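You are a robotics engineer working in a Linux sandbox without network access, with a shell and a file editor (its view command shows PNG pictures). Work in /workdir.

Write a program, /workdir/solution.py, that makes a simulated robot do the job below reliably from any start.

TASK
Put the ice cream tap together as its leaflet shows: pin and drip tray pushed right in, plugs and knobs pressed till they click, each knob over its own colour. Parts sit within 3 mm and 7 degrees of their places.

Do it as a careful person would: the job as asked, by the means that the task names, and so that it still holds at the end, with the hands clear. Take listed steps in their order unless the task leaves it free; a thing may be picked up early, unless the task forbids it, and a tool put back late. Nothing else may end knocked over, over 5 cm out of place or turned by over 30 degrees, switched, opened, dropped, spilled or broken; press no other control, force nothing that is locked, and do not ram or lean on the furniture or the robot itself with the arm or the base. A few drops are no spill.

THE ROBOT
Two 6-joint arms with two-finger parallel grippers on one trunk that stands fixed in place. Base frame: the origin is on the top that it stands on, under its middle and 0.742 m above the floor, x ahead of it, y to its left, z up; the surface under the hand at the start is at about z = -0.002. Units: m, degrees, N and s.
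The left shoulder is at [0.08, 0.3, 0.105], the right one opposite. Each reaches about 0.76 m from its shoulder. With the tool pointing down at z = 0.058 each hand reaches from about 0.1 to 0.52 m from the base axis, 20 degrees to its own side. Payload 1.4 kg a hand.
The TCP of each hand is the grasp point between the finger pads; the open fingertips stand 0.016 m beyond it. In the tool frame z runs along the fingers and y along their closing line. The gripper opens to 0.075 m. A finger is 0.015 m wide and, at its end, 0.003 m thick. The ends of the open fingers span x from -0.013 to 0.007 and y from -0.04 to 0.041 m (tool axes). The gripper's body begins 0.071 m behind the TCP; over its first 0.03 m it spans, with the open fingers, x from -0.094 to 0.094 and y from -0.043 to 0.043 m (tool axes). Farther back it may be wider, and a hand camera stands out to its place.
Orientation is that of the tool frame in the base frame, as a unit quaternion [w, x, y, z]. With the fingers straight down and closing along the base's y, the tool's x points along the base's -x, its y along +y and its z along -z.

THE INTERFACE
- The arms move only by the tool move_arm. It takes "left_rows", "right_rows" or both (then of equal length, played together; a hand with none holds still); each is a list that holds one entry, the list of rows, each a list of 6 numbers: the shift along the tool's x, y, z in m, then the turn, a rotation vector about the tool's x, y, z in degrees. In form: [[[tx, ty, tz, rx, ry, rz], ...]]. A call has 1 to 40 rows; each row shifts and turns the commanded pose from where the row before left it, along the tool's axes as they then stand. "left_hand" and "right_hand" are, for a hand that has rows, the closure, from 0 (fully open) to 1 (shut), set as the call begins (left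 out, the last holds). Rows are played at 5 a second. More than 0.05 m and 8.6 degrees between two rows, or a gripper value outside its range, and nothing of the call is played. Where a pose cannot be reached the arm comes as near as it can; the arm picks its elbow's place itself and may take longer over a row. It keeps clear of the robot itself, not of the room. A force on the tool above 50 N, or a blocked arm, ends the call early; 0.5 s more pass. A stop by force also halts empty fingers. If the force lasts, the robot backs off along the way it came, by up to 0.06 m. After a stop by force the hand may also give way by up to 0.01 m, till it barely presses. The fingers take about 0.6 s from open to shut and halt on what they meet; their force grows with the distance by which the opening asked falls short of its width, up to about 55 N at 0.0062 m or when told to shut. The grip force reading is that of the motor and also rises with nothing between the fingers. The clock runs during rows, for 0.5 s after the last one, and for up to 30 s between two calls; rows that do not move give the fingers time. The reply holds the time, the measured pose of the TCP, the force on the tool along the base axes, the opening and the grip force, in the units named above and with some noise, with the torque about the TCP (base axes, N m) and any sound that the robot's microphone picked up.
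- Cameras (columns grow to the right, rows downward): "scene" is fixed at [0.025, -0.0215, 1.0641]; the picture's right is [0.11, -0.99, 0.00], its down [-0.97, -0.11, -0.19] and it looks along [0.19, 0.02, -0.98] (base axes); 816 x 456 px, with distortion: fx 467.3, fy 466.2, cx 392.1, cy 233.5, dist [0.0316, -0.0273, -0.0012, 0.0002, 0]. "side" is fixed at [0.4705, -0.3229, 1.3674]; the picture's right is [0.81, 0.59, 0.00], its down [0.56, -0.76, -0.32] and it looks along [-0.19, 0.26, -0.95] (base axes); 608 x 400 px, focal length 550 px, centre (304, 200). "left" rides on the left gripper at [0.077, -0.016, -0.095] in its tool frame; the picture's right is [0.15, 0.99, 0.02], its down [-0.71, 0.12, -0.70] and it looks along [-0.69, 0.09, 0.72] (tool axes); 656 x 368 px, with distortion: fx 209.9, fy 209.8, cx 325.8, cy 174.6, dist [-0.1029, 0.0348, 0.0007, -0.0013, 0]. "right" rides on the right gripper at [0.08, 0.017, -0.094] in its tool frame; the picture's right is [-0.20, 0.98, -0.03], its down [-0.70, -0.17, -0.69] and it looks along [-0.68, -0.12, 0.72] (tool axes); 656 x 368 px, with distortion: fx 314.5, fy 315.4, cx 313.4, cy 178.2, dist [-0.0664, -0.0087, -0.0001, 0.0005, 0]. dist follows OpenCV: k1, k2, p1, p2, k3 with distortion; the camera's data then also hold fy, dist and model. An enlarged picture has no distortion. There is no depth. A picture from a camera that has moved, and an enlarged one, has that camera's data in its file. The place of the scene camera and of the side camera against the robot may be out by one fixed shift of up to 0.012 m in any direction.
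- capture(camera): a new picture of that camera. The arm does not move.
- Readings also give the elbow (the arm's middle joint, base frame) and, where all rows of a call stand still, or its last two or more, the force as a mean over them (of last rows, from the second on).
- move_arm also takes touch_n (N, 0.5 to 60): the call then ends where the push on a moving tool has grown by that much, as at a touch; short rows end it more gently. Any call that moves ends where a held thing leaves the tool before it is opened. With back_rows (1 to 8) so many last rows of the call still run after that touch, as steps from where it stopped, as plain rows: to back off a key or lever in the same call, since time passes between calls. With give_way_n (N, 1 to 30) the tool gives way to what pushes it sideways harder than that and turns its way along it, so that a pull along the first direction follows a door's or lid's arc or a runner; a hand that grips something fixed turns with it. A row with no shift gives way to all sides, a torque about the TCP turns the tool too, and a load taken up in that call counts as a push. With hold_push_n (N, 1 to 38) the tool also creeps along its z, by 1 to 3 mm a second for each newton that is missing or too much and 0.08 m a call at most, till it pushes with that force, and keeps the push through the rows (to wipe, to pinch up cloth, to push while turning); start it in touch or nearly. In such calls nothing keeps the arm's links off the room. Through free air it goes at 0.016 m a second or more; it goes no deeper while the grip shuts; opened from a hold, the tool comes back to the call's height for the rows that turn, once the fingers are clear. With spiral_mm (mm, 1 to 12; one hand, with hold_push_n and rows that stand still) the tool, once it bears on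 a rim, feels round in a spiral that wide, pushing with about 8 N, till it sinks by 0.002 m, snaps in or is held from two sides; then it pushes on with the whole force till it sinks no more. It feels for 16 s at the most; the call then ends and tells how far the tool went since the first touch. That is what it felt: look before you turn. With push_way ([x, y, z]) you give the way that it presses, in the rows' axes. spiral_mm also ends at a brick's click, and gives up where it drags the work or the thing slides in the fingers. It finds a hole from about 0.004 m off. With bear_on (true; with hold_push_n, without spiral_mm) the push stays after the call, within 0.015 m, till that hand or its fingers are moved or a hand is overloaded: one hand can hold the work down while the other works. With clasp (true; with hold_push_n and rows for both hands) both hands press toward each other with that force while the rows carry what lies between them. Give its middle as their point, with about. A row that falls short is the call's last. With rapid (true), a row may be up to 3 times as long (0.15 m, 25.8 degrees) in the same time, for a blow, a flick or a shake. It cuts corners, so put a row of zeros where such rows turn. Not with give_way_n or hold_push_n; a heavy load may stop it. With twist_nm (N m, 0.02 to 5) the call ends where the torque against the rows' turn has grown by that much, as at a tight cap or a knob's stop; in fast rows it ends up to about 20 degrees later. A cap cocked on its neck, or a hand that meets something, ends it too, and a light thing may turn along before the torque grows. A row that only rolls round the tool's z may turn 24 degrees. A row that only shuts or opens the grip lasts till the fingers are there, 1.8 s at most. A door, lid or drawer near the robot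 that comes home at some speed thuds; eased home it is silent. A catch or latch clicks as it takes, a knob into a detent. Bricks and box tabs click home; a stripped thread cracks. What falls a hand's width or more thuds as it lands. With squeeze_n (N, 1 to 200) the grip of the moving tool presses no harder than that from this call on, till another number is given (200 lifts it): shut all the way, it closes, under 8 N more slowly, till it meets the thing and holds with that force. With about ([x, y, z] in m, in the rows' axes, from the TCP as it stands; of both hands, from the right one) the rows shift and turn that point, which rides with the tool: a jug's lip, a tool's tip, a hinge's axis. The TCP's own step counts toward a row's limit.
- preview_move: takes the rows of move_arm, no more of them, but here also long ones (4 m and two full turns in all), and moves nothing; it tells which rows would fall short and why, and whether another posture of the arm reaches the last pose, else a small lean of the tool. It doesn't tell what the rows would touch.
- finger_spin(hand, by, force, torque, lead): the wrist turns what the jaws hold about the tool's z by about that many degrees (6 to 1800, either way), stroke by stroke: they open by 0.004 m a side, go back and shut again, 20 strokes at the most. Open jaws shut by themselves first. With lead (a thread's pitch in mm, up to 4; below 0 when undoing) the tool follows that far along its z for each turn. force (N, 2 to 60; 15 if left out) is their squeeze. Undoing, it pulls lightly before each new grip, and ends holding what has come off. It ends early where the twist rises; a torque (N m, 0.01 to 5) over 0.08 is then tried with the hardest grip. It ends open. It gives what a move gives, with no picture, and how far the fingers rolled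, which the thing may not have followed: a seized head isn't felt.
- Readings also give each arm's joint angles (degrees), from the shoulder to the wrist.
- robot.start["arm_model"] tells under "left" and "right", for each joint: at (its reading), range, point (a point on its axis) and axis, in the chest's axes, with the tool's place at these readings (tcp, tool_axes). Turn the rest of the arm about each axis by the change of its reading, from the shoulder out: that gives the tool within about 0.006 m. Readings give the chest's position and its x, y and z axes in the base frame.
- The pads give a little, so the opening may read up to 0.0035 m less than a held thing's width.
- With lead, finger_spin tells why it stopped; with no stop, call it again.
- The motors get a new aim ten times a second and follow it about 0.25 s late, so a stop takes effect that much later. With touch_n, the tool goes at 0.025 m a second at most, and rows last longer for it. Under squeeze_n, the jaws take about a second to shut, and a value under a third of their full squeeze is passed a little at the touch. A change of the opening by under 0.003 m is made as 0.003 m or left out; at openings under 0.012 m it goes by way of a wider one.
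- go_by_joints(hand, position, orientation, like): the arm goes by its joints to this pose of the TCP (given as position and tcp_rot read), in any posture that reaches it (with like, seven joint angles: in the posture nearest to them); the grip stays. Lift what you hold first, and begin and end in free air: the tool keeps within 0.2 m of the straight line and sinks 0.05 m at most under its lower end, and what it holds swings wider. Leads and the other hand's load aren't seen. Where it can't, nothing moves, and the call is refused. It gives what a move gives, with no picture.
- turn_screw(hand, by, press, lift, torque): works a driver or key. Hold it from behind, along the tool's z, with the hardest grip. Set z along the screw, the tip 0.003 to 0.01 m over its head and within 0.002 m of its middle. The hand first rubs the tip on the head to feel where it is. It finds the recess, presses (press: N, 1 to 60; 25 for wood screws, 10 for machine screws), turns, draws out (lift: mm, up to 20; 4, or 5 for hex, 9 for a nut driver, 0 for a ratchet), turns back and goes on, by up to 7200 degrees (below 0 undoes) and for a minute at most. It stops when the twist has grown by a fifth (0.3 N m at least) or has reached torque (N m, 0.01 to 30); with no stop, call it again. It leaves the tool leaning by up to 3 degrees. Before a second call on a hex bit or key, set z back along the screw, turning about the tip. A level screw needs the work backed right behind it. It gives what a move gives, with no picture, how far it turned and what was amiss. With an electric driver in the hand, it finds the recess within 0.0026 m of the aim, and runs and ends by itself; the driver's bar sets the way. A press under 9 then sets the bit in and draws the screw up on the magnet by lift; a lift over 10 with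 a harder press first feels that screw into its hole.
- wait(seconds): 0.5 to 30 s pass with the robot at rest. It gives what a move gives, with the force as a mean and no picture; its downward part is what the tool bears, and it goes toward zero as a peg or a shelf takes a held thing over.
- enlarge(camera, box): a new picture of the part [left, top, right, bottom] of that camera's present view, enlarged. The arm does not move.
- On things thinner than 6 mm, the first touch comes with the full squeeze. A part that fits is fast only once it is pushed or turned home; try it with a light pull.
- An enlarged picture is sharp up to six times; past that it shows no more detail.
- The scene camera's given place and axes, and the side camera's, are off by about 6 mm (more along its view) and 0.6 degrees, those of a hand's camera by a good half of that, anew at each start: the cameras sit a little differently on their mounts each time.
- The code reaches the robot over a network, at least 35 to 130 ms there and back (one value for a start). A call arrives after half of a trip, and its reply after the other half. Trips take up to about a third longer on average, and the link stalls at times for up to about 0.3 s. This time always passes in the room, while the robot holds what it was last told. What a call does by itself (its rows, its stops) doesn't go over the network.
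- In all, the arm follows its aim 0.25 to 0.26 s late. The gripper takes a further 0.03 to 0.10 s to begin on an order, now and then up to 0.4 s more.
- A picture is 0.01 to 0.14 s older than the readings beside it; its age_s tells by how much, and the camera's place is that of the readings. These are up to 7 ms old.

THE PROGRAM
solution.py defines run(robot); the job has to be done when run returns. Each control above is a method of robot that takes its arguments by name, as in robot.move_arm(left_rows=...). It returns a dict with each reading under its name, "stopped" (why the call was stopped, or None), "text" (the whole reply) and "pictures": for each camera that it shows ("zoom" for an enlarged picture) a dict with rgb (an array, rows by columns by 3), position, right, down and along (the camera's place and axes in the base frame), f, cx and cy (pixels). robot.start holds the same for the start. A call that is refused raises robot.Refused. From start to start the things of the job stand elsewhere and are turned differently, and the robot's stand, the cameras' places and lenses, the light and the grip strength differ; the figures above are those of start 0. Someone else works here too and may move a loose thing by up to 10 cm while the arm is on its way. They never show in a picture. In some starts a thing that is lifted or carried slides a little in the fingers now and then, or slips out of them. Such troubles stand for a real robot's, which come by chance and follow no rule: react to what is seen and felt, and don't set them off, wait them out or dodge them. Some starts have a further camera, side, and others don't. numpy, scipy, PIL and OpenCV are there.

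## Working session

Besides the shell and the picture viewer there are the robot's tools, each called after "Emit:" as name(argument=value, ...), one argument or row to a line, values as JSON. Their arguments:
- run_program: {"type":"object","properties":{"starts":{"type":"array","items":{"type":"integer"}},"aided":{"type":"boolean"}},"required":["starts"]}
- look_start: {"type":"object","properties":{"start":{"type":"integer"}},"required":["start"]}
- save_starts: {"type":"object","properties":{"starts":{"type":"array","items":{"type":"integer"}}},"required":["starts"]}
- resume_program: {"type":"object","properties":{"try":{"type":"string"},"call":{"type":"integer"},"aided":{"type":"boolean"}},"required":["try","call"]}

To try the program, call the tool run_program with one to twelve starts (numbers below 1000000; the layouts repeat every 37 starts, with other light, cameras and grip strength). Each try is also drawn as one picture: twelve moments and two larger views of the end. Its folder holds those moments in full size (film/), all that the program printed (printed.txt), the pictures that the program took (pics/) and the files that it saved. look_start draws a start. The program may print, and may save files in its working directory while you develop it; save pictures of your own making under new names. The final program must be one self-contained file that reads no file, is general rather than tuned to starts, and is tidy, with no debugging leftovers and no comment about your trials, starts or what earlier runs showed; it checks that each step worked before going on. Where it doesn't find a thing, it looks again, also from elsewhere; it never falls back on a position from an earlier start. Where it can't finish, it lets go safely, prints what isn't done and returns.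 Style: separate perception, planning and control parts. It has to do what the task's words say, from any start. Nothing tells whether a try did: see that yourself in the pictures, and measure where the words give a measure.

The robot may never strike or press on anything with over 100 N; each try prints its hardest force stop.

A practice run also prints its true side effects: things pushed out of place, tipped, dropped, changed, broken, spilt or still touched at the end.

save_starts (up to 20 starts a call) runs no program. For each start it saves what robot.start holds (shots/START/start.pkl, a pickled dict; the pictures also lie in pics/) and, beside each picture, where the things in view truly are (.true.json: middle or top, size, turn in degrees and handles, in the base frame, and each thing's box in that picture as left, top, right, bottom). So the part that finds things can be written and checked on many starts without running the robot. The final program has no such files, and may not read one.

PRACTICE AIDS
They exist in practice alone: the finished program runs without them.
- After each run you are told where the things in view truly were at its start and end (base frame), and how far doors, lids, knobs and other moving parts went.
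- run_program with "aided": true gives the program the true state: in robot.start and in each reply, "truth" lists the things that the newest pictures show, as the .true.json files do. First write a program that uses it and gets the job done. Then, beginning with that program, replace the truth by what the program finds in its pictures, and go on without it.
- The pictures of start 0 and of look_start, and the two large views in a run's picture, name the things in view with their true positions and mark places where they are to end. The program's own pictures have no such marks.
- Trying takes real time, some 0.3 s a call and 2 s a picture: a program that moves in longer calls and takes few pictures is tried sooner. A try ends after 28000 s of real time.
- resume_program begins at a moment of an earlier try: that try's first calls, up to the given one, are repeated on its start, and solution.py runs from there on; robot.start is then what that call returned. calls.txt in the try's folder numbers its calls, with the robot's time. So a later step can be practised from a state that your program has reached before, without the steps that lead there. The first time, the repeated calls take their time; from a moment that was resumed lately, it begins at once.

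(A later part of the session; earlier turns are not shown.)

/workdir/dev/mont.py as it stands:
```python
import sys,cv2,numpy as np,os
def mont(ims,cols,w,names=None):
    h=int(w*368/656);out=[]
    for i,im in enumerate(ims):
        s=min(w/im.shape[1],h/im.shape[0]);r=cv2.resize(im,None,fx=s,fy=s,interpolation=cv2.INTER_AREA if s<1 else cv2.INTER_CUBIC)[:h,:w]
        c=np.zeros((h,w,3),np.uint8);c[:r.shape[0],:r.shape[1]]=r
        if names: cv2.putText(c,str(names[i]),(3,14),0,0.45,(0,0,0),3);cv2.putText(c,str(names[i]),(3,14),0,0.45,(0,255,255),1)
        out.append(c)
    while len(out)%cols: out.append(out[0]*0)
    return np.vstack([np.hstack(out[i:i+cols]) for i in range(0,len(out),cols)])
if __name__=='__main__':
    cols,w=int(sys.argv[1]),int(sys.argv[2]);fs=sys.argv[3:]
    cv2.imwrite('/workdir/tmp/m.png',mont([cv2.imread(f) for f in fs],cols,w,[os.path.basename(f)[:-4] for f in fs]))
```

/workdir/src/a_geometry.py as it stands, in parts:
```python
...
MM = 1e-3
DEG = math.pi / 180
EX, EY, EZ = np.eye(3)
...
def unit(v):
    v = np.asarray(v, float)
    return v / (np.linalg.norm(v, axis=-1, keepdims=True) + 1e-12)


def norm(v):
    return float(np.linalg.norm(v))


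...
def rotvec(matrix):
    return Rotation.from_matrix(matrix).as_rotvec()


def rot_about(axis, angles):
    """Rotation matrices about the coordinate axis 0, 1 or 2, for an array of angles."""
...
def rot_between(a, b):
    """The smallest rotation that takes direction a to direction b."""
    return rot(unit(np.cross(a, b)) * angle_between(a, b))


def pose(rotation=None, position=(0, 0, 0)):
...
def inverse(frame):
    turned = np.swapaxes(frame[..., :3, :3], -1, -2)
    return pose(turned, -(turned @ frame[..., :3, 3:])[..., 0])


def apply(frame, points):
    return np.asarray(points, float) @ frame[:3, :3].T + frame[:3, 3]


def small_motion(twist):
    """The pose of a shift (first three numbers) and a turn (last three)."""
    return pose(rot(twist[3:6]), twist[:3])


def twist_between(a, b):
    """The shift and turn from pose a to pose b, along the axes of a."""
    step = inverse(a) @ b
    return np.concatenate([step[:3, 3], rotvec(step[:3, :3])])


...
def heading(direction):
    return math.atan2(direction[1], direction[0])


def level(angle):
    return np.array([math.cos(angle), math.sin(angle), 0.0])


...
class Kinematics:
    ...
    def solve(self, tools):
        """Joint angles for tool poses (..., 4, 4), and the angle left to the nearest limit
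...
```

View /workdir/tmp/m.png

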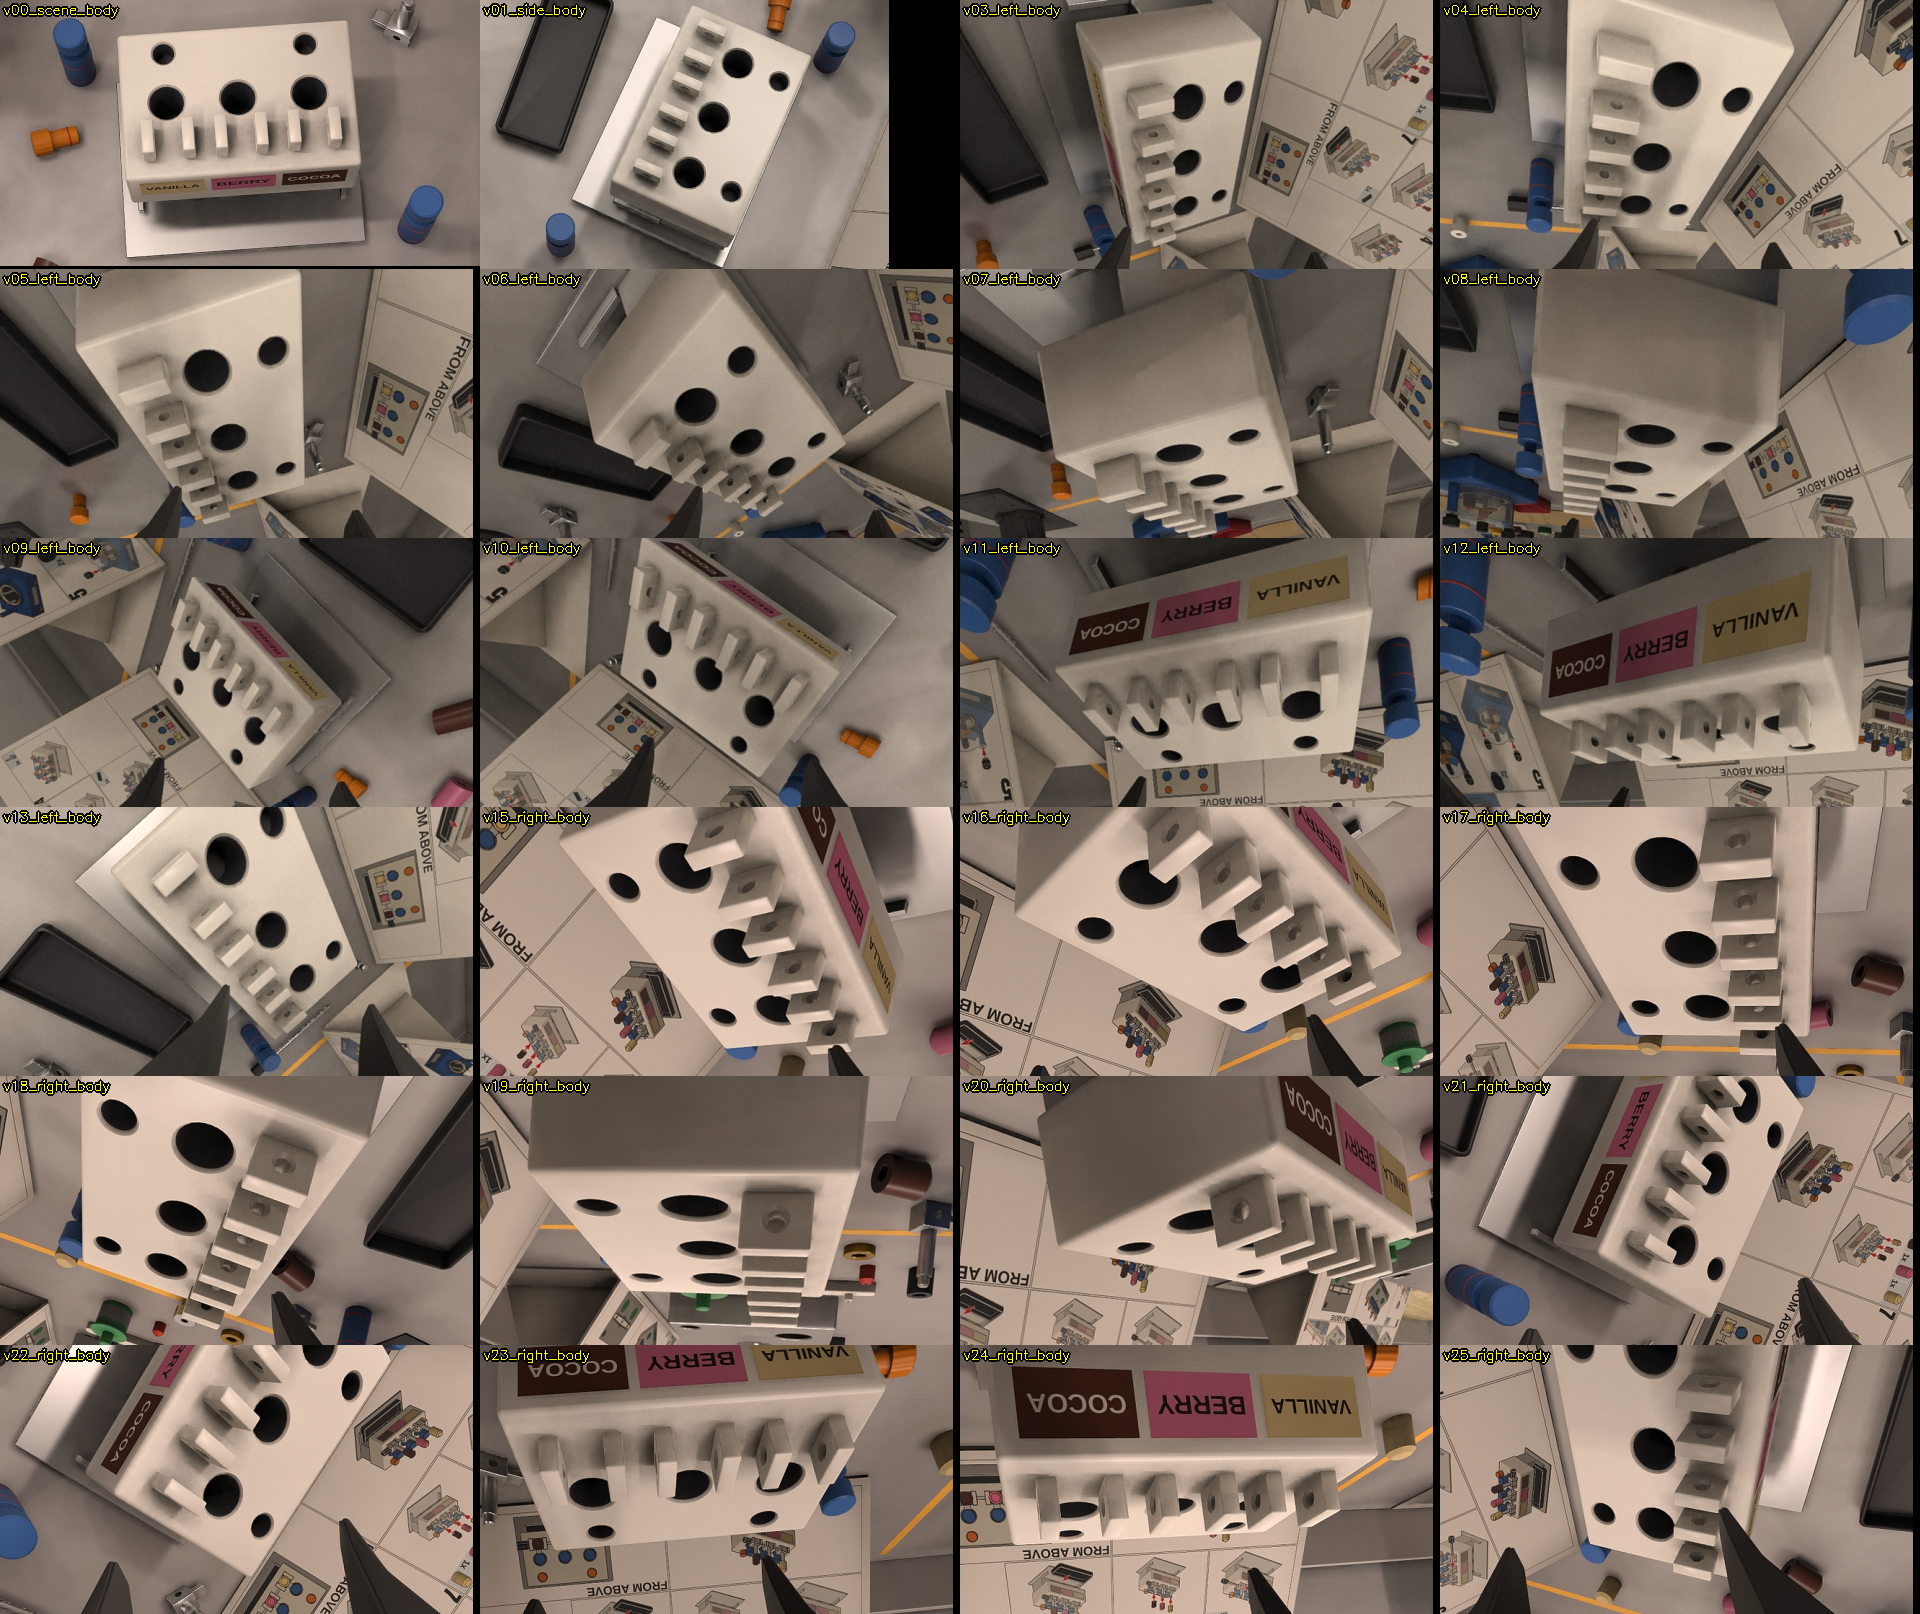

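```bash
cd /workdir; cat > dev/tri.py <<'EOF'
import sys;sys.path.insert(0,'/workdir/dev')
from basic import *
import json
def cam(f):
    d=json.load(open(f)) if isinstance(f,str) else f
    return np.array(d['position']),np.array([d['right'],d['down'],d['along']]).T,d['f'],d['cx'],d['cy']
def ray(c,u): return c[0],unit(c[1]@[(u[0]-c[3])/c[2],(u[1]-c[4])/c[2],1])
def tri(rs):
    A=sum(np.eye(3)-np.outer(d,d) for o,d in rs);b=sum((np.eye(3)-np.outer(d,d))@o for o,d in rs);p=np.linalg.solve(A,b)
    return p,[norm(np.cross(p-o,d)) for o,d in rs]
def onz(r,z): return r[0]+r[1]*(z-r[0][2])/r[1][2]
if __name__=='__main__':
    a=cam('runs/002_start0/pics/006_zoom.json');b=cam('runs/002_start0/pics/007_zoom.json')
    A=[(266,187),(382,180),(497,173),(261,109),(490,93),(188,81),(559,56),(581,287),(203,311),(202,438),(587,412)]
    Bb=[(358,104),(325,177),(292,251),(413,127),(348,277),(458,94),(347,349),(187,277),(300,25),(249,41),(133,289)]
    for u,v in zip(A,Bb): print(*tri([ray(a,u),ray(b,v)]))
    z=0.107
    P=np.array([onz(ray(a,u),z) for u in A[:9]+[(236,187),(296,187),(242,109),(281,109),(229,282),(249,281),(295,278),(314,277)]]+[onz(ray(a,u),z+.024) for u in [(225,217),(244,216),(227,267),(247,266),(292,212)]]+[onz(ray(a,u),0.002) for u in A[9:]+[(186,156),(222,367),(232,366)]])
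    yaw=heading(P[0]-P[2])-np.pi/2;print(P[1],yaw/DEG)
    print(((P-P[1])@rot_about(2,yaw)/.985*1000).round(1))
EOF
python3 dev/tri.py; python3 dev/mont.py 2 820 runs/004_start0/v{19,24,06,17}*body.png
```

```text
[0.3734 0.0698 0.12  ] [0.002872451415196162, 0.002872451415196144]
[0.3834 0.0164 0.1194] [0.003328239277877822, 0.0033282392778777583]
[ 0.3934 -0.0366  0.119 ] [0.003980278667720236, 0.003980278667720212]
[0.411  0.0769 0.1225] [0.003158916001469225, 0.0031589160014691173]
[ 0.4318 -0.0296  0.121 ] [0.0035843345020828217, 0.0035843345020827692]
[0.4222 0.1134 0.1201] [0.0033226197088583377, 0.003322619708858333]
[ 0.458  -0.0631  0.1092] [0.0010322349788255323, 0.001032234978825618]
[ 0.348  -0.084   0.0979] [0.0021823033489406915, 0.002182303348940689]
[0.3113 0.0927 0.1167] [0.003686781511494736, 0.0036867815114946844]
[0.2755 0.0967 0.0116] [0.003397809948459944, 0.0033978099484600448]
[ 0.3129 -0.0974  0.007 ] [0.004407408738507253, 0.004407408738507223]
[0.3863 0.0139 0.107 ] 10.001064217984426
[[   0.    56.2    0. ]
 [   0.     0.     0. ]
 [   0.   -55.8    0. ]
 [  40.2   56.5   -0. ]
 [  41.3  -55.5    0. ]
 [  57.    91.3    0. ]
 [  58.4  -90.7    0. ]
 [ -60.   -91.6    0. ]
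 [ -60.4   89.7    0. ]
 [   0.9   70.7    0. ]
 [  -0.9   41.7    0. ]
 [  40.8   65.7    0. ]
 [  39.6   46.8    0. ]
 [ -46.8   76.5    0. ]
 [ -46.9   66.9    0. ]
 [ -46.8   44.8    0. ]
 [ -46.9   35.7    0. ]
 [ -22.8   75.6   24.4]
 [ -22.9   66.6   24.4]
 [ -47.4   75.9   24.4]
 [ -47.5   66.5   24.4]
 [ -22.4   44.    24.4]
 [ -96.   100.3 -106.6]
 [ -94.8 -102.3 -106.6]
 [  60.6  101.3 -106.6]
 [ -58.1   87.9 -106.6]
 [ -57.9   82.6 -106.6]]
```

View /workdir/tmp/m.png

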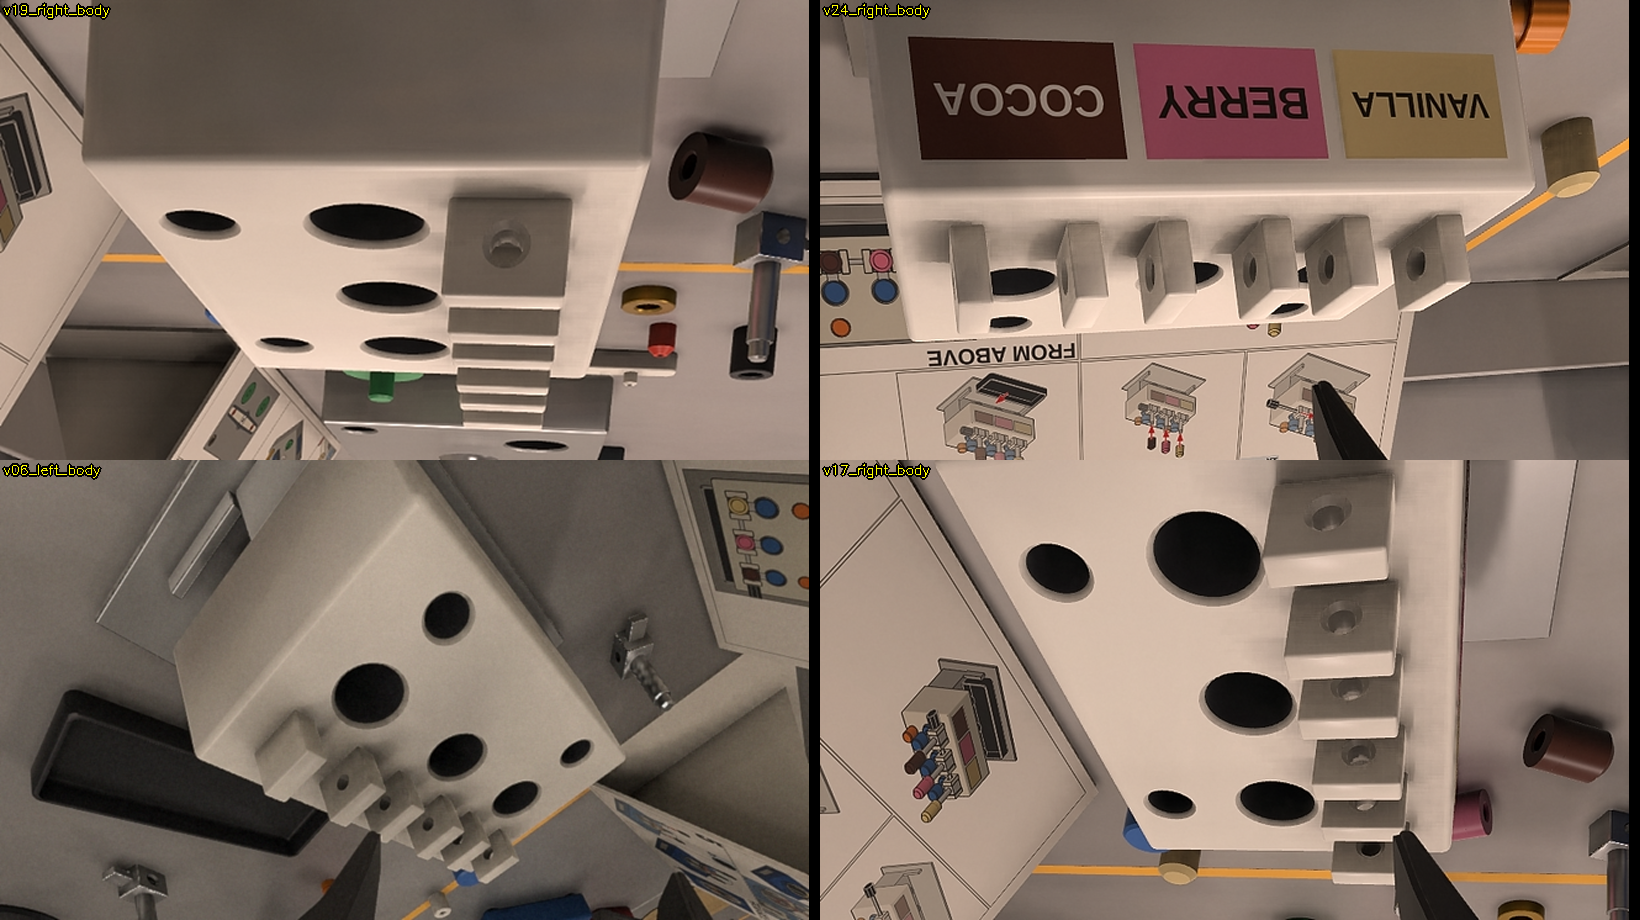

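```bash
cd /workdir; cat > src/b_shapes.py <<'EOF'
from a_geometry import *

# ======================================================================================
# Shapes. They are drawn in millimetres. `edges` gives points on the edges that an eye may
# see, the edges' directions, the way out of the shape there, and a code for each point.
# ======================================================================================

HIDDEN, OUTLINE, CREASE = 0, 1, 2


def spaced(start, end, step):
    count = max(1, round(abs(end - start) / step))
    return start + (end - start) * (np.arange(count) + 0.5) / count


def ring(angles):
    return np.stack([np.cos(angles), np.sin(angles), 0 * angles], -1)


def join_edges(pieces):
    rows = [[np.broadcast_to(v, p[0].shape) for v in p[:3]] + [np.broadcast_to(p[3], len(p[0]))]
            for p in pieces]
    return [np.concatenate(column) for column in zip(*rows)]


class Shape:
    colour = None

    def entry(self, eye, rays):
        """How far along each ray the shape begins."""
        return np.full(len(rays), np.inf)


class Convex(Shape):
    """What lies behind a set of planes."""

    def __init__(self, normals, offsets, colour):
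        self.normals, self.offsets, self.colour = np.array(normals, float), np.array(offsets, float), colour

    def entry(self, eye, rays):
        slope = rays @ self.normals.T
        slope = np.where(np.abs(slope) < 1e-9, 1e-9, slope)
        reach = (self.offsets - self.normals @ eye) / slope
        first = np.where(slope < 0, reach, -np.inf).max(1)
        last = np.where(slope > 0, reach, np.inf).min(1)
        return np.where((first < last) & (last > 0), first, np.inf)


class Box(Convex):
    def __init__(self, low, high, colour, rounding=0.0, creases=True):
        self.low, self.high = np.array(low, float), np.array(high, float)
        self.rounding, self.creases = rounding, creases
        inset = 0.3 * rounding + 0.05
        super().__init__(np.vstack([-np.eye(3), np.eye(3)]), np.r_[-self.low, self.high] - inset, colour)

    def edges(self, eye, step):
        pieces, axes = [], np.eye(3)
        low, high = self.low + self.rounding, self.high - self.rounding
        for k, side_a, side_b in itertools.product(range(3), (-1, 1), (-1, 1)):
            a, b = side_a * axes[(k + 1) % 3], side_b * axes[(k + 2) % 3]
            core = np.where(a + b > 0, high, low) * (1 - axes[k])
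            to_a, to_b = (eye - core) @ a - self.rounding, (eye - core) @ b - self.rounding
            if to_a * to_b < 0:
                out, code = unit(a * abs(to_b) + b * abs(to_a)), OUTLINE
            else:
                out, code = unit(a + b), CREASE if to_a > 0 and self.creases else HIDDEN
            along = spaced(low[k], high[k], step)[:, None] * axes[k]
            pieces.append((core + self.rounding * out + along, axes[k], out, code))
        return join_edges(pieces)


class Round(Shape):
    """A body of revolution about z, from its profile of (height, radius), bottom to top."""

    def __init__(self, profile, colour, creases=False):
        self.profile, self.colour, self.creases = np.array(profile, float), colour, creases

    def edges(self, eye, step):
        outline = np.vstack([[self.profile[0, 0], 0], self.profile, [self.profile[-1, 0], 0]])
        runs = unit(np.diff(outline, axis=0))
        pieces = []
        for i, (z, radius) in enumerate(self.profile):
            radial = ring(spaced(0, 2 * math.pi, step / max(radius, 1)))
            points = radial * radius + z * EZ
            below, above = (radial * run[0] - run[1] * EZ for run in runs[i:i + 2])
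            seen = ((below * (eye - points)).sum(1) > 0) * 1 + ((above * (eye - points)).sum(1) > 0)
            convex = runs[i, 1] * runs[i + 1, 0] - runs[i, 0] * runs[i + 1, 1] > 0
            code = np.where(convex & (seen == 1), OUTLINE,
                            np.where(convex & (seen == 2) & self.creases, CREASE, HIDDEN))
            pieces.append((points, np.cross(EZ, radial), unit(below + above), code))
        for (z0, r0), (z1, r1), run in zip(self.profile, self.profile[1:], runs[1:]):
            if z1 - z0 < 1.6:
                continue
            cosine = (r0 + run[1] / run[0] * (eye[2] - z0)) / (math.hypot(eye[0], eye[1]) + 1e-9)
            share = spaced(0, 1, step / (z1 - z0))[:, None]
            for side in (-1, 1):
                radial = level(heading(eye) + side * math.acos(np.clip(cosine, -1, 1)))
                points = radial * (r0 + share * (r1 - r0)) + EZ * (z0 + share * (z1 - z0))
                pieces.append((points, radial * run[1] + run[0] * EZ, radial * run[0] - run[1] * EZ,
                               OUTLINE if abs(cosine) < 1 else HIDDEN))
        return join_edges(pieces)

    def entry(self, eye, rays):
        low, high = self.profile[:-1], self.profile[1:]
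        solid = high[:, 0] - low[:, 0] > 0.3
        (z0, r0), (z1, r1) = (low[solid] + [0.05, -0.1]).T, (high[solid] - [0.05, 0.1]).T
        flare = (r1 - r0) / (z1 - z0)
        drop = np.where(np.abs(rays[:, 2:]) < 1e-9, 1e-9, rays[:, 2:])
        at_eye = r0 + flare * (eye[2] - z0)
        a = (rays[:, :2] ** 2).sum(1, keepdims=True) - (flare * drop) ** 2 + 1e-12
        b = (rays[:, :2] @ eye[:2])[:, None] - at_eye * flare * drop
        c = eye[:2] @ eye[:2] - at_eye ** 2
        square = b * b - a * c
        found = []
        for side, cap in ((-1, z0), (1, z1)):
            wall = (-b + side * np.sqrt(np.maximum(square, 0))) / a
            height = eye[2] + wall * drop
            found.append(np.where((square > 0) & (height > z0) & (height < z1) & (wall > 0), wall, np.inf))
            end = (cap - eye[2]) / drop
            found.append(np.where((a * end ** 2 + 2 * b * end + c < 0) & (end > 0), end, np.inf))
        return np.min(found, axis=(0, 2))


class Mouth(Shape):
    """The rim of a hole, with or without a chamfer."""

    def __init__(self, centre, axis, radius, colour, chamfer=0.0, depth=0.0):
        self.centre, self.axis = np.array(centre, float), np.array(axis, float)
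        self.radius, self.colour, self.chamfer, self.depth = radius, colour, chamfer, depth

    def edges(self, eye, step):
        across = np.roll(self.axis, 1)
        radial = ring(spaced(0, 2 * math.pi, 0.6 * step / self.radius)) @ [across, np.cross(self.axis, across), self.axis]
        inner = self.centre + radial * self.radius - self.axis * self.depth
        lip = self.centre + radial * (self.radius + self.chamfer)
        open_view = ((self.axis * self.chamfer - radial * self.depth) * (eye - lip)).sum(1) >= 0
        code = OUTLINE if unit(eye - self.centre) @ self.axis > 0.25 else HIDDEN
        return join_edges([(np.where(open_view[:, None], inner, lip), np.cross(self.axis, radial), radial, code)])


class Patch(Shape):
    """A printed rectangle, from its middle and its two half sides."""

    def __init__(self, centre, half_a, half_b, colour):
        self.centre, self.halves, self.colour = np.array(centre, float), np.array([half_a, half_b], float), colour

    def edges(self, eye, step):
        code = OUTLINE if unit(eye - self.centre) @ unit(np.cross(*self.halves)) > 0.2 else HIDDEN
        return join_edges([(self.centre + side * out + spaced(-1, 1, step / norm(along))[:, None] * along,
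                            unit(along), unit(side * out), code)
                           for along, out in (self.halves, self.halves[::-1]) for side in (-1, 1)])
EOF
cat > src/d_fit.py <<'EOF'
from b_shapes import *

# ======================================================================================
# Perception: pictures, colours, and fitting shapes to the edges in pictures
# ======================================================================================

TINTS = {'blue': (-0.55, -0.55), 'orange': (0.75, 1.2), 'berry': (0.62, 0.08), 'vanilla': (0.1, 0.45),
         'cocoa': (0.38, 0.3)}


def tint_of(rgb):
    """Two numbers for a colour that do not depend on its brightness: red to green, yellow to blue."""
    logs = np.log(np.maximum(rgb, 0) + 8.0)
    return np.stack([logs[..., 0] - logs[..., 1], (logs[..., 0] + logs[..., 1]) / 2 - logs[..., 2]], -1)


def ramp(value, start, end):
    return np.clip((value - start) / (end - start), 0, 1)


def likeness(rgb, colour):
    """From 0 to 1: how much these colours look like the named one."""
    wanted = np.array(TINTS[colour])
    tint = tint_of(rgb)
    along = tint @ unit(wanted)
    aside = np.abs(tint @ unit([-wanted[1], wanted[0]]))
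    return ramp(along / norm(wanted), 0.25, 0.6) * ramp(aside / (np.abs(along) + 0.1), 0.45, 0.2)


def sample(image, pixels):
    flat = np.asarray(pixels, np.float32).reshape(-1, 2)
    padded = np.resize(flat, (math.ceil(max(len(flat), 1) / 512), 512, 2))
    values = cv2.remap(image, padded, None, cv2.INTER_LINEAR, borderMode=cv2.BORDER_REPLICATE)
    return values.reshape((-1,) + image.shape[2:])[:len(flat)].reshape(np.shape(pixels)[:-1] + image.shape[2:])


class Node:
    """Something rigid whose pose is sought. The columns of `spread` are the twists, along its own
    axes, by which the pose may be off (one standard deviation each)."""

    def __init__(self, frame, spread=None, shapes=(), scale=1.0, scale_spread=0.0, parent=None, traced=True):
        self.start, self.start_scale = frame, scale
        self.shapes, self.parent, self.traced = shapes, parent, traced
        spread = np.zeros((6, 0)) if spread is None else np.asarray(spread, float)
        spread = np.diag(spread)[:, spread > 0] if spread.ndim == 1 else spread
        self.spread = np.vstack([spread, np.zeros(spread.shape[1])])
        if scale_spread:
            self.spread = np.column_stack([self.spread, np.eye(7)[6] * scale_spread])
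        self.state = np.zeros(self.spread.shape[1])
        self.covariance = self.spread @ self.spread.T
        self.support, self.points = 0.0, 0

    @property
    def local(self):
        return self.start @ small_motion(self.spread @ self.state)

    @property
    def frame(self):
        return self.local if self.parent is None else self.parent.frame @ self.local

    @property
    def scale(self):
        return self.start_scale * (1 + self.spread[6] @ self.state)

    def lineage(self):
        return [self] + (self.parent.lineage() if self.parent else [])

    def pull(self, points, gradients, own):
        """How readings with these gradients at these points change with the state."""
        frame = self.frame
        offsets, gradients = (points - frame[:3, 3]) @ frame[:3, :3], gradients @ frame[:3, :3]
        growth = (offsets * gradients).sum(1, keepdims=True) * own
        return np.hstack([gradients, np.cross(offsets, gradients), growth]) @ self.spread


class View:
    """A picture without distortion, with the colour cast taken out."""

    def __init__(self, picture, white, camera):
        self.rgb = np.asarray(picture['rgb'], np.float32) / np.asarray(white, np.float32)
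        self.focal, self.centre = float(picture['f']), np.array([picture['cx'], picture['cy']]) - 0.5
        self.size = np.array(self.rgb.shape[1::-1])
        self.camera = camera

    def project(self, points):
        local = apply(inverse(self.camera.frame), points)
        return local[..., :2] / np.maximum(local[..., 2:], 1e-3) * self.focal + self.centre

    def rays(self, pixels):
        flat = (np.asarray(pixels, float) - self.centre) / self.focal
        return unit(np.concatenate([flat, np.ones(flat.shape[:-1] + (1,))], -1)) @ self.camera.frame[:3, :3].T

    def on_level(self, pixels, height):
        eye, rays = self.camera.frame[:3, 3], self.rays(pixels)
        return eye + rays * (height - eye[2]) / np.minimum(rays[..., 2:], -1e-3)

    def shows(self, pixels, border=3):
        return ((pixels > border) & (pixels < self.size - 1 - border)).all(-1)


def first_hit(nodes, eye, rays, skip=None):
    """The multiple of each ray at which it first meets a shape."""
    nearest = np.full(len(rays), np.inf)
    for node in nodes:
        back, size = inverse(node.frame), node.scale * MM
        own_eye, own_rays = apply(back, eye) / size, rays @ back[:3, :3].T / size
        for shape in node.shapes:
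            if shape is not skip:
                nearest = np.minimum(nearest, shape.entry(own_eye, own_rays))
    return nearest


class Trace:
    """The edges of one node as one view should show them, and the steps of colour found near them."""

    def __init__(self, view, node, nodes, reach, spacing=7):
        self.view, self.node = view, node
        frame, size, eye = node.frame, node.scale * MM, view.camera.frame[:3, 3]
        own_eye = apply(inverse(frame), eye) / size
        self.step = float(np.clip(spacing * norm(own_eye) / view.focal, 1.0, 4.0))
        self.own_eye = own_eye
        found = [shape.edges(own_eye, self.step) for shape in node.shapes]
        owner = np.concatenate([np.full(len(edges[0]), i) for i, edges in enumerate(found)])
        points, along, out, code = (np.concatenate(column) for column in zip(*found))
        world = apply(frame, points * size)
        keep = np.flatnonzero((code != HIDDEN) & view.shows(view.project(world), 4))
        rays = world[keep] - eye
        sunk = np.array([6.0 if isinstance(shape, Mouth) else 1.0 for shape in node.shapes])[owner[keep]]
        keep = keep[first_hit(nodes, eye, rays) > 1 - sunk * MM / np.linalg.norm(rays, axis=1)]
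        self.index, self.points, self.owner, self.code = keep, points[keep], owner[keep], code[keep]
        world = world[keep]
        self.pixels = view.project(world)
        self.tangent = unit(view.project(world + 1e-4 * along[keep] @ frame[:3, :3].T) - self.pixels)
        normal = self.tangent[:, ::-1] * [1, -1]
        outward = view.project(world + 1e-4 * out[keep] @ frame[:3, :3].T) - self.pixels
        self.normal = normal * np.where((normal * outward).sum(1) < 0, -1, 1)[:, None]
        self.per_metre = view.focal / np.maximum((world - eye) @ view.camera.frame[:3, 2], 0.02)
        self.fit = np.zeros(len(keep))
        if len(keep):
            self.search(int(np.clip(reach * np.median(self.per_metre), 4, 70)))

    def search(self, reach, kept=4):
        steps = np.arange(-reach - 4, reach + 5)
        line = self.pixels[:, None] + steps[:, None] * self.normal[:, None]
        colours = np.mean([sample(self.view.rgb, line + k * self.tangent[:, None]) for k in (-2, -1, 0, 1, 2)], 0)
        shade = colours[:, 4:-4].mean(2) + 30
        slope = np.linalg.norm(colours[:, 2:] - colours[:, :-2], axis=2)[:, 2:-2]
        before, middle, after = slope[:, :-2], slope[:, 1:-1], slope[:, 2:]
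        inside = (colours[:, :-8] + colours[:, 1:-7] + colours[:, 2:-6]) / 3
        outside = (colours[:, 8:] + colours[:, 7:-1] + colours[:, 6:-2]) / 3
        contrast = middle / shade
        merit = ((middle >= before) & (middle > after)) * ramp(contrast, 0.02, 0.05) * contrast / (contrast + 0.06)
        merit *= self.view.shows(line[:, 4:-4], 2)
        for i in np.unique(self.owner):
            rows = (self.owner == i) & (self.code == OUTLINE)
            merit[rows] *= self.plausible(self.node.shapes[i].colour, inside[rows], outside[rows])
        offset = steps[4:-4] + np.clip(0.5 * (after - before) / (2 * middle - before - after + 1e-6), -0.5, 0.5)
        best = np.argsort(-merit * np.exp(-0.5 * (offset / reach) ** 2), axis=1)[:, :kept]
        self.offsets, self.merits = np.take_along_axis(offset, best, 1), np.take_along_axis(merit, best, 1)

    @staticmethod
    def plausible(colour, inside, outside):
        if colour in TINTS:
            return ramp(likeness(inside, colour) - 0.8 * likeness(outside, colour), 0.1, 0.6)
        if colour == 'black':
            return ramp((inside.mean(-1) + 5) / (outside.mean(-1) + 5), 0.9, 0.55)
        if colour == 'shade':
            return 1.0 * (inside.mean(-1) < outside.mean(-1))
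        return 1.0

    def measure(self, width):
        """Points, gradients, misses in pixels and weights, with steps trusted within `width` (m)."""
        camera = self.view.camera.frame
        world = apply(self.node.frame, self.points * self.node.scale * MM)
        pixels = self.view.project(world)
        misses = self.offsets - ((pixels - self.pixels) * self.normal).sum(1, keepdims=True)
        width = np.maximum(width * self.per_metre, 0.8)
        trust = self.merits / (1 + (misses / width[:, None]) ** 2 / 2) ** 2
        best = trust.argmax(1)[:, None]
        miss, self.fit = np.take_along_axis(misses, best, 1)[:, 0], np.take_along_axis(trust, best, 1)[:, 0]
        depthwise = -((pixels - self.view.centre) * self.normal).sum(1) / self.view.focal
        gradients = np.column_stack([self.normal, depthwise]) @ camera[:3, :3].T * self.per_metre[:, None]
        return world, gradients, miss, self.fit * np.where(self.code == CREASE, 0.25, 1) / (2.5 * width) ** 2


def fit(views, nodes, reach, fine=0.25 * MM):
    """Moves nodes and cameras, each within its spread, till the shapes' edges lie on edges in the
    pictures. `reach` is how far off they may be at first. Sets each node's support (0 to 1)."""
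    free = []
    for node in list(nodes) + [view.camera for view in views]:
        free += [n for n in node.lineage() if len(n.state) and n not in free]
    ends = np.cumsum([0] + [len(n.state) for n in free])
    span = {node: slice(a, b) for node, a, b in zip(free, ends, ends[1:])}
    width, traces, normal = max(reach / 2, fine), [], np.eye(ends[-1])
    for _ in range(2 + max(0, round(math.log(width / fine, 2.5)))):
        traces = [Trace(view, node, nodes, 3 * width) for view in views for node in nodes if node.traced]
        traces = [trace for trace in traces if len(trace.points)]
        for share in (1.0, 1.0, 0.7, 0.5):
            normal, target = np.eye(ends[-1]), -np.concatenate([n.state for n in free] + [[]])
            for trace in traces:
                world, gradients, miss, weight = trace.measure(max(width * share, fine))
                rows = np.zeros((len(miss), ends[-1]))
                for sign, chain in ((1, trace.node.lineage()), (-1, trace.view.camera.lineage())):
                    for node in chain:
                        if node in span:
                            rows[:, span[node]] += sign * node.pull(world, gradients, node is trace.node and sign > 0)
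                normal += (rows.T * weight) @ rows
                target += (rows.T * weight) @ miss
            change = np.linalg.solve(normal, target)
            for node in free:
                node.state = node.state + change[span[node]]
        width = max(width / 2.5, fine)
    covariance = np.linalg.inv(normal)
    for node in free:
        node.covariance = node.spread @ covariance[span[node], span[node]] @ node.spread.T
    for node in nodes:
        fits = np.concatenate([t.fit[t.code == OUTLINE] for t in traces if t.node is node] + [[]])
        node.points, node.support = len(fits), float(fits.sum() / (len(fits) + 3))
    return traces
EOF
cat > dev/shapefit.py <<'EOF'
import sys;sys.path.insert(0,'/workdir/dev')
from basic import *
from d_fit import *
from mont import mont
def campose(p):
    R=np.array([p['right'],p['down'],p['along']]).T;u,_,v=np.linalg.svd(R);return pose(u@v,p['position'])
def draw(view,traces,k=2):
    im=cv2.resize(np.clip(view.rgb[...,::-1],0,255).astype(np.uint8),None,fx=k,fy=k,interpolation=cv2.INTER_CUBIC)
    for t in traces:
        if t.view is not view: continue
        u=view.project(apply(t.node.frame,t.points*t.node.scale*MM))
        for p,f in zip(u,t.fit): cv2.circle(im,tuple(int(x) for x in ((p+.5)*k-.5)*16),20,(0,255,0) if f>.25 else (0,0,255),-1,cv2.LINE_AA,4)
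    return im
def shapefit(sets,build,par,sig,widths,verbose=True):
    """sets: list of (views,nodes); nodes with .kind get shapes build(par)[kind]"""
    par=dict(par);p0=dict(par);names=[k for k in sig if sig[k]>0]
    free=[]
    for views,nodes in sets:
        for node in list(nodes)+[v.camera for v in views]: free+=[n for n in node.lineage() if len(n.state) and n not in free]
    ends=np.cumsum([len(names)]+[len(n.state) for n in free]);span={n:slice(a,b) for n,a,b in zip(free,ends,ends[1:])}
    for width in widths:
        S=build(par);Sd=[build({**par,k:par[k]+1e-4}) for k in names]
        N=np.eye(ends[-1]);b=-np.concatenate([[(par[k]-p0[k])/sig[k] for k in names]]+[n.state for n in free]);alltr=[]
        for views,nodes in sets:
            for n in nodes:
                if hasattr(n,'kind'): n.shapes=S[n.kind]
            for v in views:
                for n in nodes:
                    if not n.traced: continue
                    t=Trace(v,n,nodes,3*width)
                    if not len(t.points): continue
                    alltr.append(t);w,g,m,wt=t.measure(width);rows=np.zeros((len(m),ends[-1]))
                    for sign,chain in ((1,n.lineage()),(-1,v.camera.lineage())):
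                        for c in chain:
                            if c in span: rows[:,span[c]]+=sign*c.pull(w,g,c is n and sign>0)
                    if hasattr(n,'kind'):
                        base=[s.edges(t.own_eye,t.step)[0] for s in n.shapes];key=[pickle.dumps(s) for s in n.shapes]
                        for j,k in enumerate(names):
                            d=[]
                            for s,b0,k0 in zip(Sd[j][n.kind],base,key):
                                e=b0 if pickle.dumps(s)==k0 else s.edges(t.own_eye,t.step)[0]
                                d.append(np.clip((e-b0)/1e-4,-5,5) if e.shape==b0.shape else 0*b0)
                            rows[:,j]=(np.concatenate(d)[t.index]@n.frame[:3,:3].T*g).sum(1)*n.scale*MM*sig[k]
                    N+=(rows.T*wt)@rows;b+=(rows.T*wt)@m
        x=np.linalg.solve(N,b)
        for j,k in enumerate(names): par[k]+=x[j]*sig[k]
        for n in free: n.state=n.state+x[span[n]]
    C=np.linalg.inv(N)
    for n in free: n.covariance=n.spread@C[span[n],span[n]]@n.spread.T
    if verbose: print(', '.join(f"{k}={par[k]:.2f}" for k in par));print('sd',', '.join(f"{k}={np.sqrt(C[j,j])*sig[k]:.2f}" for j,k in enumerate(names)),'| fit',np.mean(np.concatenate([t.fit for t in alltr])))
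    return par,alltr
def white_of(p):
    x=p['rgb'].reshape(-1,3).astype(float);x=x[(x.min(1)>70)&(x.max(1)<245)];w=np.median(x/x.mean(1,keepdims=True),0);return w
def dark_blobs(rgb):
    g=rgb.mean(2);out=[]
    m=(g<0.35*np.percentile(g,80)).astype(np.uint8)
    for c in cv2.findContours(m,cv2.RETR_EXTERNAL,cv2.CHAIN_APPROX_NONE)[0]:
        a=cv2.contourArea(c)
        if a<40 or len(c)<10: continue
        e=cv2.fitEllipse(c)
        if abs(a/(np.pi*e[1][0]*e[1][1]/4)-1)<.03 and a/cv2.contourArea(cv2.convexHull(c))>.95: out.append((*e[0],max(e[1])))
    return np.array(out).reshape(-1,3)
EOF
cat > tmp/fb.py <<'EOF'
import sys;sys.path.insert(0,'/workdir/dev')
from shapefit import *
D=pickle.load(open('runs/004_start0/data.pkl','rb'))
st=pickle.load(open('shots/0/start.pkl','rb'))
par=dict(top=111.,bot=56,xf=-60,xb=58,hw=90.5,rd=3,pitch=56,br=13.7,bc=1.5,bd=1.5,px=40.5,py=56,pr=8.3,pc=1.5,pd=1.5,l0=-47,l1=-23,li=10.8,lo=19.8,lh=24,lr=1,lz=-25,lw=26,lv=15,hx=-35,hz=11,hr=3.5,ho=5)
def build(p):
    t=p['top'];S=[Box((p['xf'],-p['hw'],p['bot']),(p['xb'],p['hw'],t),'white',p['rd'],creases=False)]
    for k,c in zip((-1,0,1),('cocoa','berry','vanilla')):
        y=k*p['pitch'];S.append(Mouth((0,y,t),EZ,p['br'],'black',p['bc'],p['bd']))
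        S.append(Box((p['l0'],y+p['li'],t-p['lr']*.3),(p['l1'],y+p['lo'],t+p['lh']),'white',p['lr']))
        S.append(Box((p['l0'],y-p['lo'],t-p['lr']*.3),(p['l1'],y-p['li'],t+p['lh']),'white',p['lr']))
        S.append(Patch((p['xf']-.2,y,t+p['lz']),(0,0,p['lv']),(0,p['lw'],0),c))
        for yy in (y-p['lo'],y+p['li']): S.append(Mouth((p['hx'],yy,t+p['hz']),-EY,p['ho'],'white'))
        for yy in (y-p['li'],y+p['lo'])[:1 if k==1 else 2]: S.append(Mouth((p['hx'],yy,t+p['hz']),EY,p['hr'],'shade'))
    for k in (-1,1): S.append(Mouth((p['px'],k*p['py'],t),EZ,p['pr'],'black',p['pc'],p['pd']))
    return {'tap':S}
if __name__=='__main__':
  Tb=pose(rot_about(2,10*DEG),[0.3863,0.0139,-0.002])
  tap=Node(Tb,shapes=build(par)['tap'],scale=.985);tap.kind='tap'
  H=apply(Tb,np.array([[0,-56,110],[0,0,110],[0,56,110],[40.5,56,110],[40.5,-56,110]])*.985e-3)
  views=[]
  for i,d in enumerate(D):
    if d['tag']!='body': continue
    C=campose(d);v=View(d,white_of(st['pictures'][d['cam']]),Node(C));v.d=d;v.i=i
    b=dark_blobs(v.rgb);best=None
    for h in H:
        for r in v.rays(b[:,:2]):
            R=rot_between(r,unit(h-C[:3,3]));e=np.linalg.norm((v.rays(b[:,:2])@R.T)[None]-unit(H-C[:3,3])[:,None],axis=2).min(1);sc=np.minimum(e,.04).sum()+.1*norm(rotvec(R))
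            if best is None or sc<best[0]: best=(sc,R)
    if best: C=pose(best[1]@C[:3,:3],C[:3,3])
    v.camera=Node(C,[.02]*3+[.1]*3)
    tr=fit([v],[tap],0.008,0.5e-3);print(i,len(b),round(tap.support,2),end='; ');views.append(v)
  sig={k:2. for k in par};sig['top']=0;sig['pitch']=0;sig['bot']=8;sig['lr']=.3;sig['rd']=1
  par,tr=shapefit([(views,[tap])],build,par,sig,np.array([2,2,1.5,1,1,.7,.5,.4,.3,.25,.25,.2,.2])*MM)
  pickle.dump((par,[(v.i,v.camera.frame,v.camera.covariance) for v in views]),open('tmp/fb.pkl','wb'))
  cv2.imwrite('tmp/m.png',mont([draw(v,tr) for v in views if v.i in (0,6,11,17,20,24)],2,900))
  for v in views:
    d=v.d;C=campose(d)
    if 'T' in d:
        M=inverse(d['T'])@C;t=twist_between(d['T'],v.camera.frame@inverse(M));R=d['T'][:3,:3]
        print(v.i,(d['q']/DEG).round(0),'tool',(t[:3]*1000).round(1),(t[3:]/DEG).round(2),'base',(R@t[:3]*1000).round(1),(R@t[3:]/DEG).round(2),round(np.mean([t.fit for t in tr if t.view is v]),2))
    else: print(v.i,twist_between(C,v.camera.frame))
EOF
time python3 tmp/fb.py
```

```text
0 5 0.53; 1 5 0.49; 3 8 0.5; 4 9 0.48; 5 10 0.51; 6 7 0.39; 7 2 0.29; 8 4 0.37; 9 5 0.08; 10 5 0.51; 11 4 0.5; 12 0 0.17; 13 10 0.46; 15 6 0.48; 16 3 0.48; 17 5 0.57; 18 5 0.54; 19 4 0.65; 20 1 0.1; 21 4 0.53; 22 5 0.56; 23 7 0.6; 24 3 0.16; 25 3 0.48; top=111.00, bot=48.31, xf=-61.19, xb=59.18, hw=91.64, rd=3.35, pitch=56.00, br=13.50, bc=1.57, bd=1.73, px=40.73, py=56.01, pr=8.42, pc=1.48, pd=1.68, l0=-46.83, l1=-20.48, li=10.92, lo=20.02, lh=21.22, lr=0.86, lz=-24.82, lw=25.44, lv=15.21, hx=-33.60, hz=9.89, hr=3.41, ho=5.04
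sd bot=0.23, xf=0.08, xb=0.11, hw=0.09, rd=0.23, br=0.03, bc=0.12, bd=0.08, px=0.08, py=0.07, pr=0.05, pc=0.17, pd=0.12, l0=0.08, l1=0.08, li=0.05, lo=0.05, lh=0.10, lr=0.16, lz=0.16, lw=0.06, lv=0.10, hx=0.08, hz=0.11, hr=0.09, ho=0.05 | fit 0.64301892978308
0 [ 0.0012  0.0032  0.0017  0.0037 -0.0028  0.0087]
1 [-0.0068  0.0014 -0.0132 -0.0019  0.003   0.0225]
3 [-49.  -2. -13.  77.  13.  39.] tool [-7.6 -5.1 -7. ] [-2.02 -1.78  4.24] base [-7.4 -6.8  5.5] [ 0.49 -3.01 -3.99] 0.74
4 [-38.  16. -26.  79.  -3.  29.] tool [-5.9 -7.6 -2.6] [-1.69 -1.77  5.11] base [-5.5 -7.5  3.4] [ 0.25 -3.54 -4.42] 0.73
5 [-34.  14. -23.  77. -11.  60.] tool [-8.4 -0.4 -2.1] [-2.27 -0.59  5.35] base [-1.9 -7.1  4.6] [ 0.13 -3.96 -4.3 ] 0.77
6 [-26.  10. -15.  74. -22.  92.] tool [-5.3  5.8 -1.2] [-1.96  0.34  5.63] base [ 1.7 -6.   5. ] [-0.08 -4.39 -4.05] 0.76
7 [ -5.  11.  -9.  77. -46.  90.] tool [-0.3  0.4 -1.2] [-2.07  0.31  5.74] base [0.2 0.6 1.1] [ 0.25 -5.63 -2.36] 0.49
8 [-16.  -5.  12.  53. -34.  42.] tool [-0.2 -1.6 -1.9] [-1.34 -1.17  5.7 ] base [-1.9  0.5  1.6] [ 0.7  -5.05 -3.11] 0.79
9 [ -9. -14.   3.  78. -34. -54.] tool [ 2.4 -2.6  4. ] [-0.46  8.13 -0.61] base [ 0.4 -5.2 -1. ] [-4.15  5.31 -4.61] 0.08
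10 [-21.   8. -14.  78. -21. -54.] tool [10.5 -5.4 -2.1] [ 1.07 -1.7   5.36] base [-6.9 -8.3  5.2] [ 0.62 -4.13 -3.92] 0.76
11 [-48.  11. -19.  77.  16. -36.] tool [  8.1 -13.4  -5.9] [ 0.72 -2.37  4.1 ] base [-11.7 -11.8   1.7] [ 0.77 -2.52 -4.  ] 0.69
12 [-52. -13.  20.  46.  21. -25.] tool [ 7.6  1.7 -2.6] [-0.   -1.36 -1.67] base [-6.3  4.1 -3.2] [-1.52 -0.9   1.23] 0.12
13 [-58.  19. -20.  74.  23.  61.] tool [-11.4   1.1  -6.8] [-2.44 -0.43  3.88] base [ -6.7 -10.6   4.3] [ 0.54 -2.05 -4.09] 0.79
15 [ 45.  -1. -18.  78.  -6. -37.] tool [ 12.6   3.4 -10.5] [ 0.56  0.03 -1.91] base [ -8.6 -14.    3.4] [-0.89 -1.06  1.43] 0.75
16 [ 34.  16. -28.  79.  12. -28.] tool [13.7  0.6 -8.6] [ 0.65 -0.34 -2.27] base [ -7.5 -14.2   1.8] [-0.39 -1.55  1.77] 0.76
17 [ 33.  12. -22.  75.  16. -60.] tool [12.1  2.5 -9.4] [ 0.59  0.16 -2.22] base [ -2.4 -15.2   2.5] [-0.49 -1.52  1.65] 0.75
18 [ 25.  10. -17.  74.  27. -90.] tool [ 10.7   3.4 -11.1] [ 0.56  0.48 -2.35] base [  1.6 -15.4   3.3] [-0.4  -1.92  1.49] 0.79
19 [  5.  11. -10.  78.  49. -90.] tool [ 13.4   2.9 -14.6] [ 1.12 -0.04 -2.76] base [ -1.2 -19.9  -1. ] [ 0.07 -2.81  0.96] 0.85
20 [ 15.  -6.  12.  54.  38. -44.] tool [ 14.4  16.5 -21.2] [-11.6    1.49  -6.17] base [-23.8 -18.5   4.4] [ 0.12  3.54 12.74] 0.08
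21 [ 10. -10.   0.  78.  38.  48.] tool [ 12.9  -6.5 -11.7] [-0.82 -1.14 -2.69] base [-16.4  -5.9   6.6] [-0.26 -2.81  1.1 ] 0.82
22 [ 21.   9. -12.  74.  28.  51.] tool [  8.5  -7.1 -10.4] [-0.64 -1.13 -2.06] base [-11.7  -7.5   6.2] [-0.09 -2.2   1.04] 0.76
23 [ 49.  12. -20.  74. -13.  28.] tool [13.4 -2.2 -7.3] [ 0.36 -0.34 -1.81] base [-13.7  -7.1   0.4] [-0.97 -0.71  1.44] 0.79
24 [ 53. -14.  20.  43. -17.  18.] tool [11.7 51.7 -4.8] [-19.17  -1.74  -9.03] base [-34.9  39.8  -5.2] [ 7.32  2.21 19.84] 0.13
25 [ 55.  22. -30.  77. -15. -54.] tool [10.8  2.6 -6.1] [-0.04  0.43 -1.81] base [ -1.8 -11.8   4.3] [-1.13 -0.3   1.45] 0.74
real	0m17.310s
user	0m32.112s
sys	0m0.215s
```

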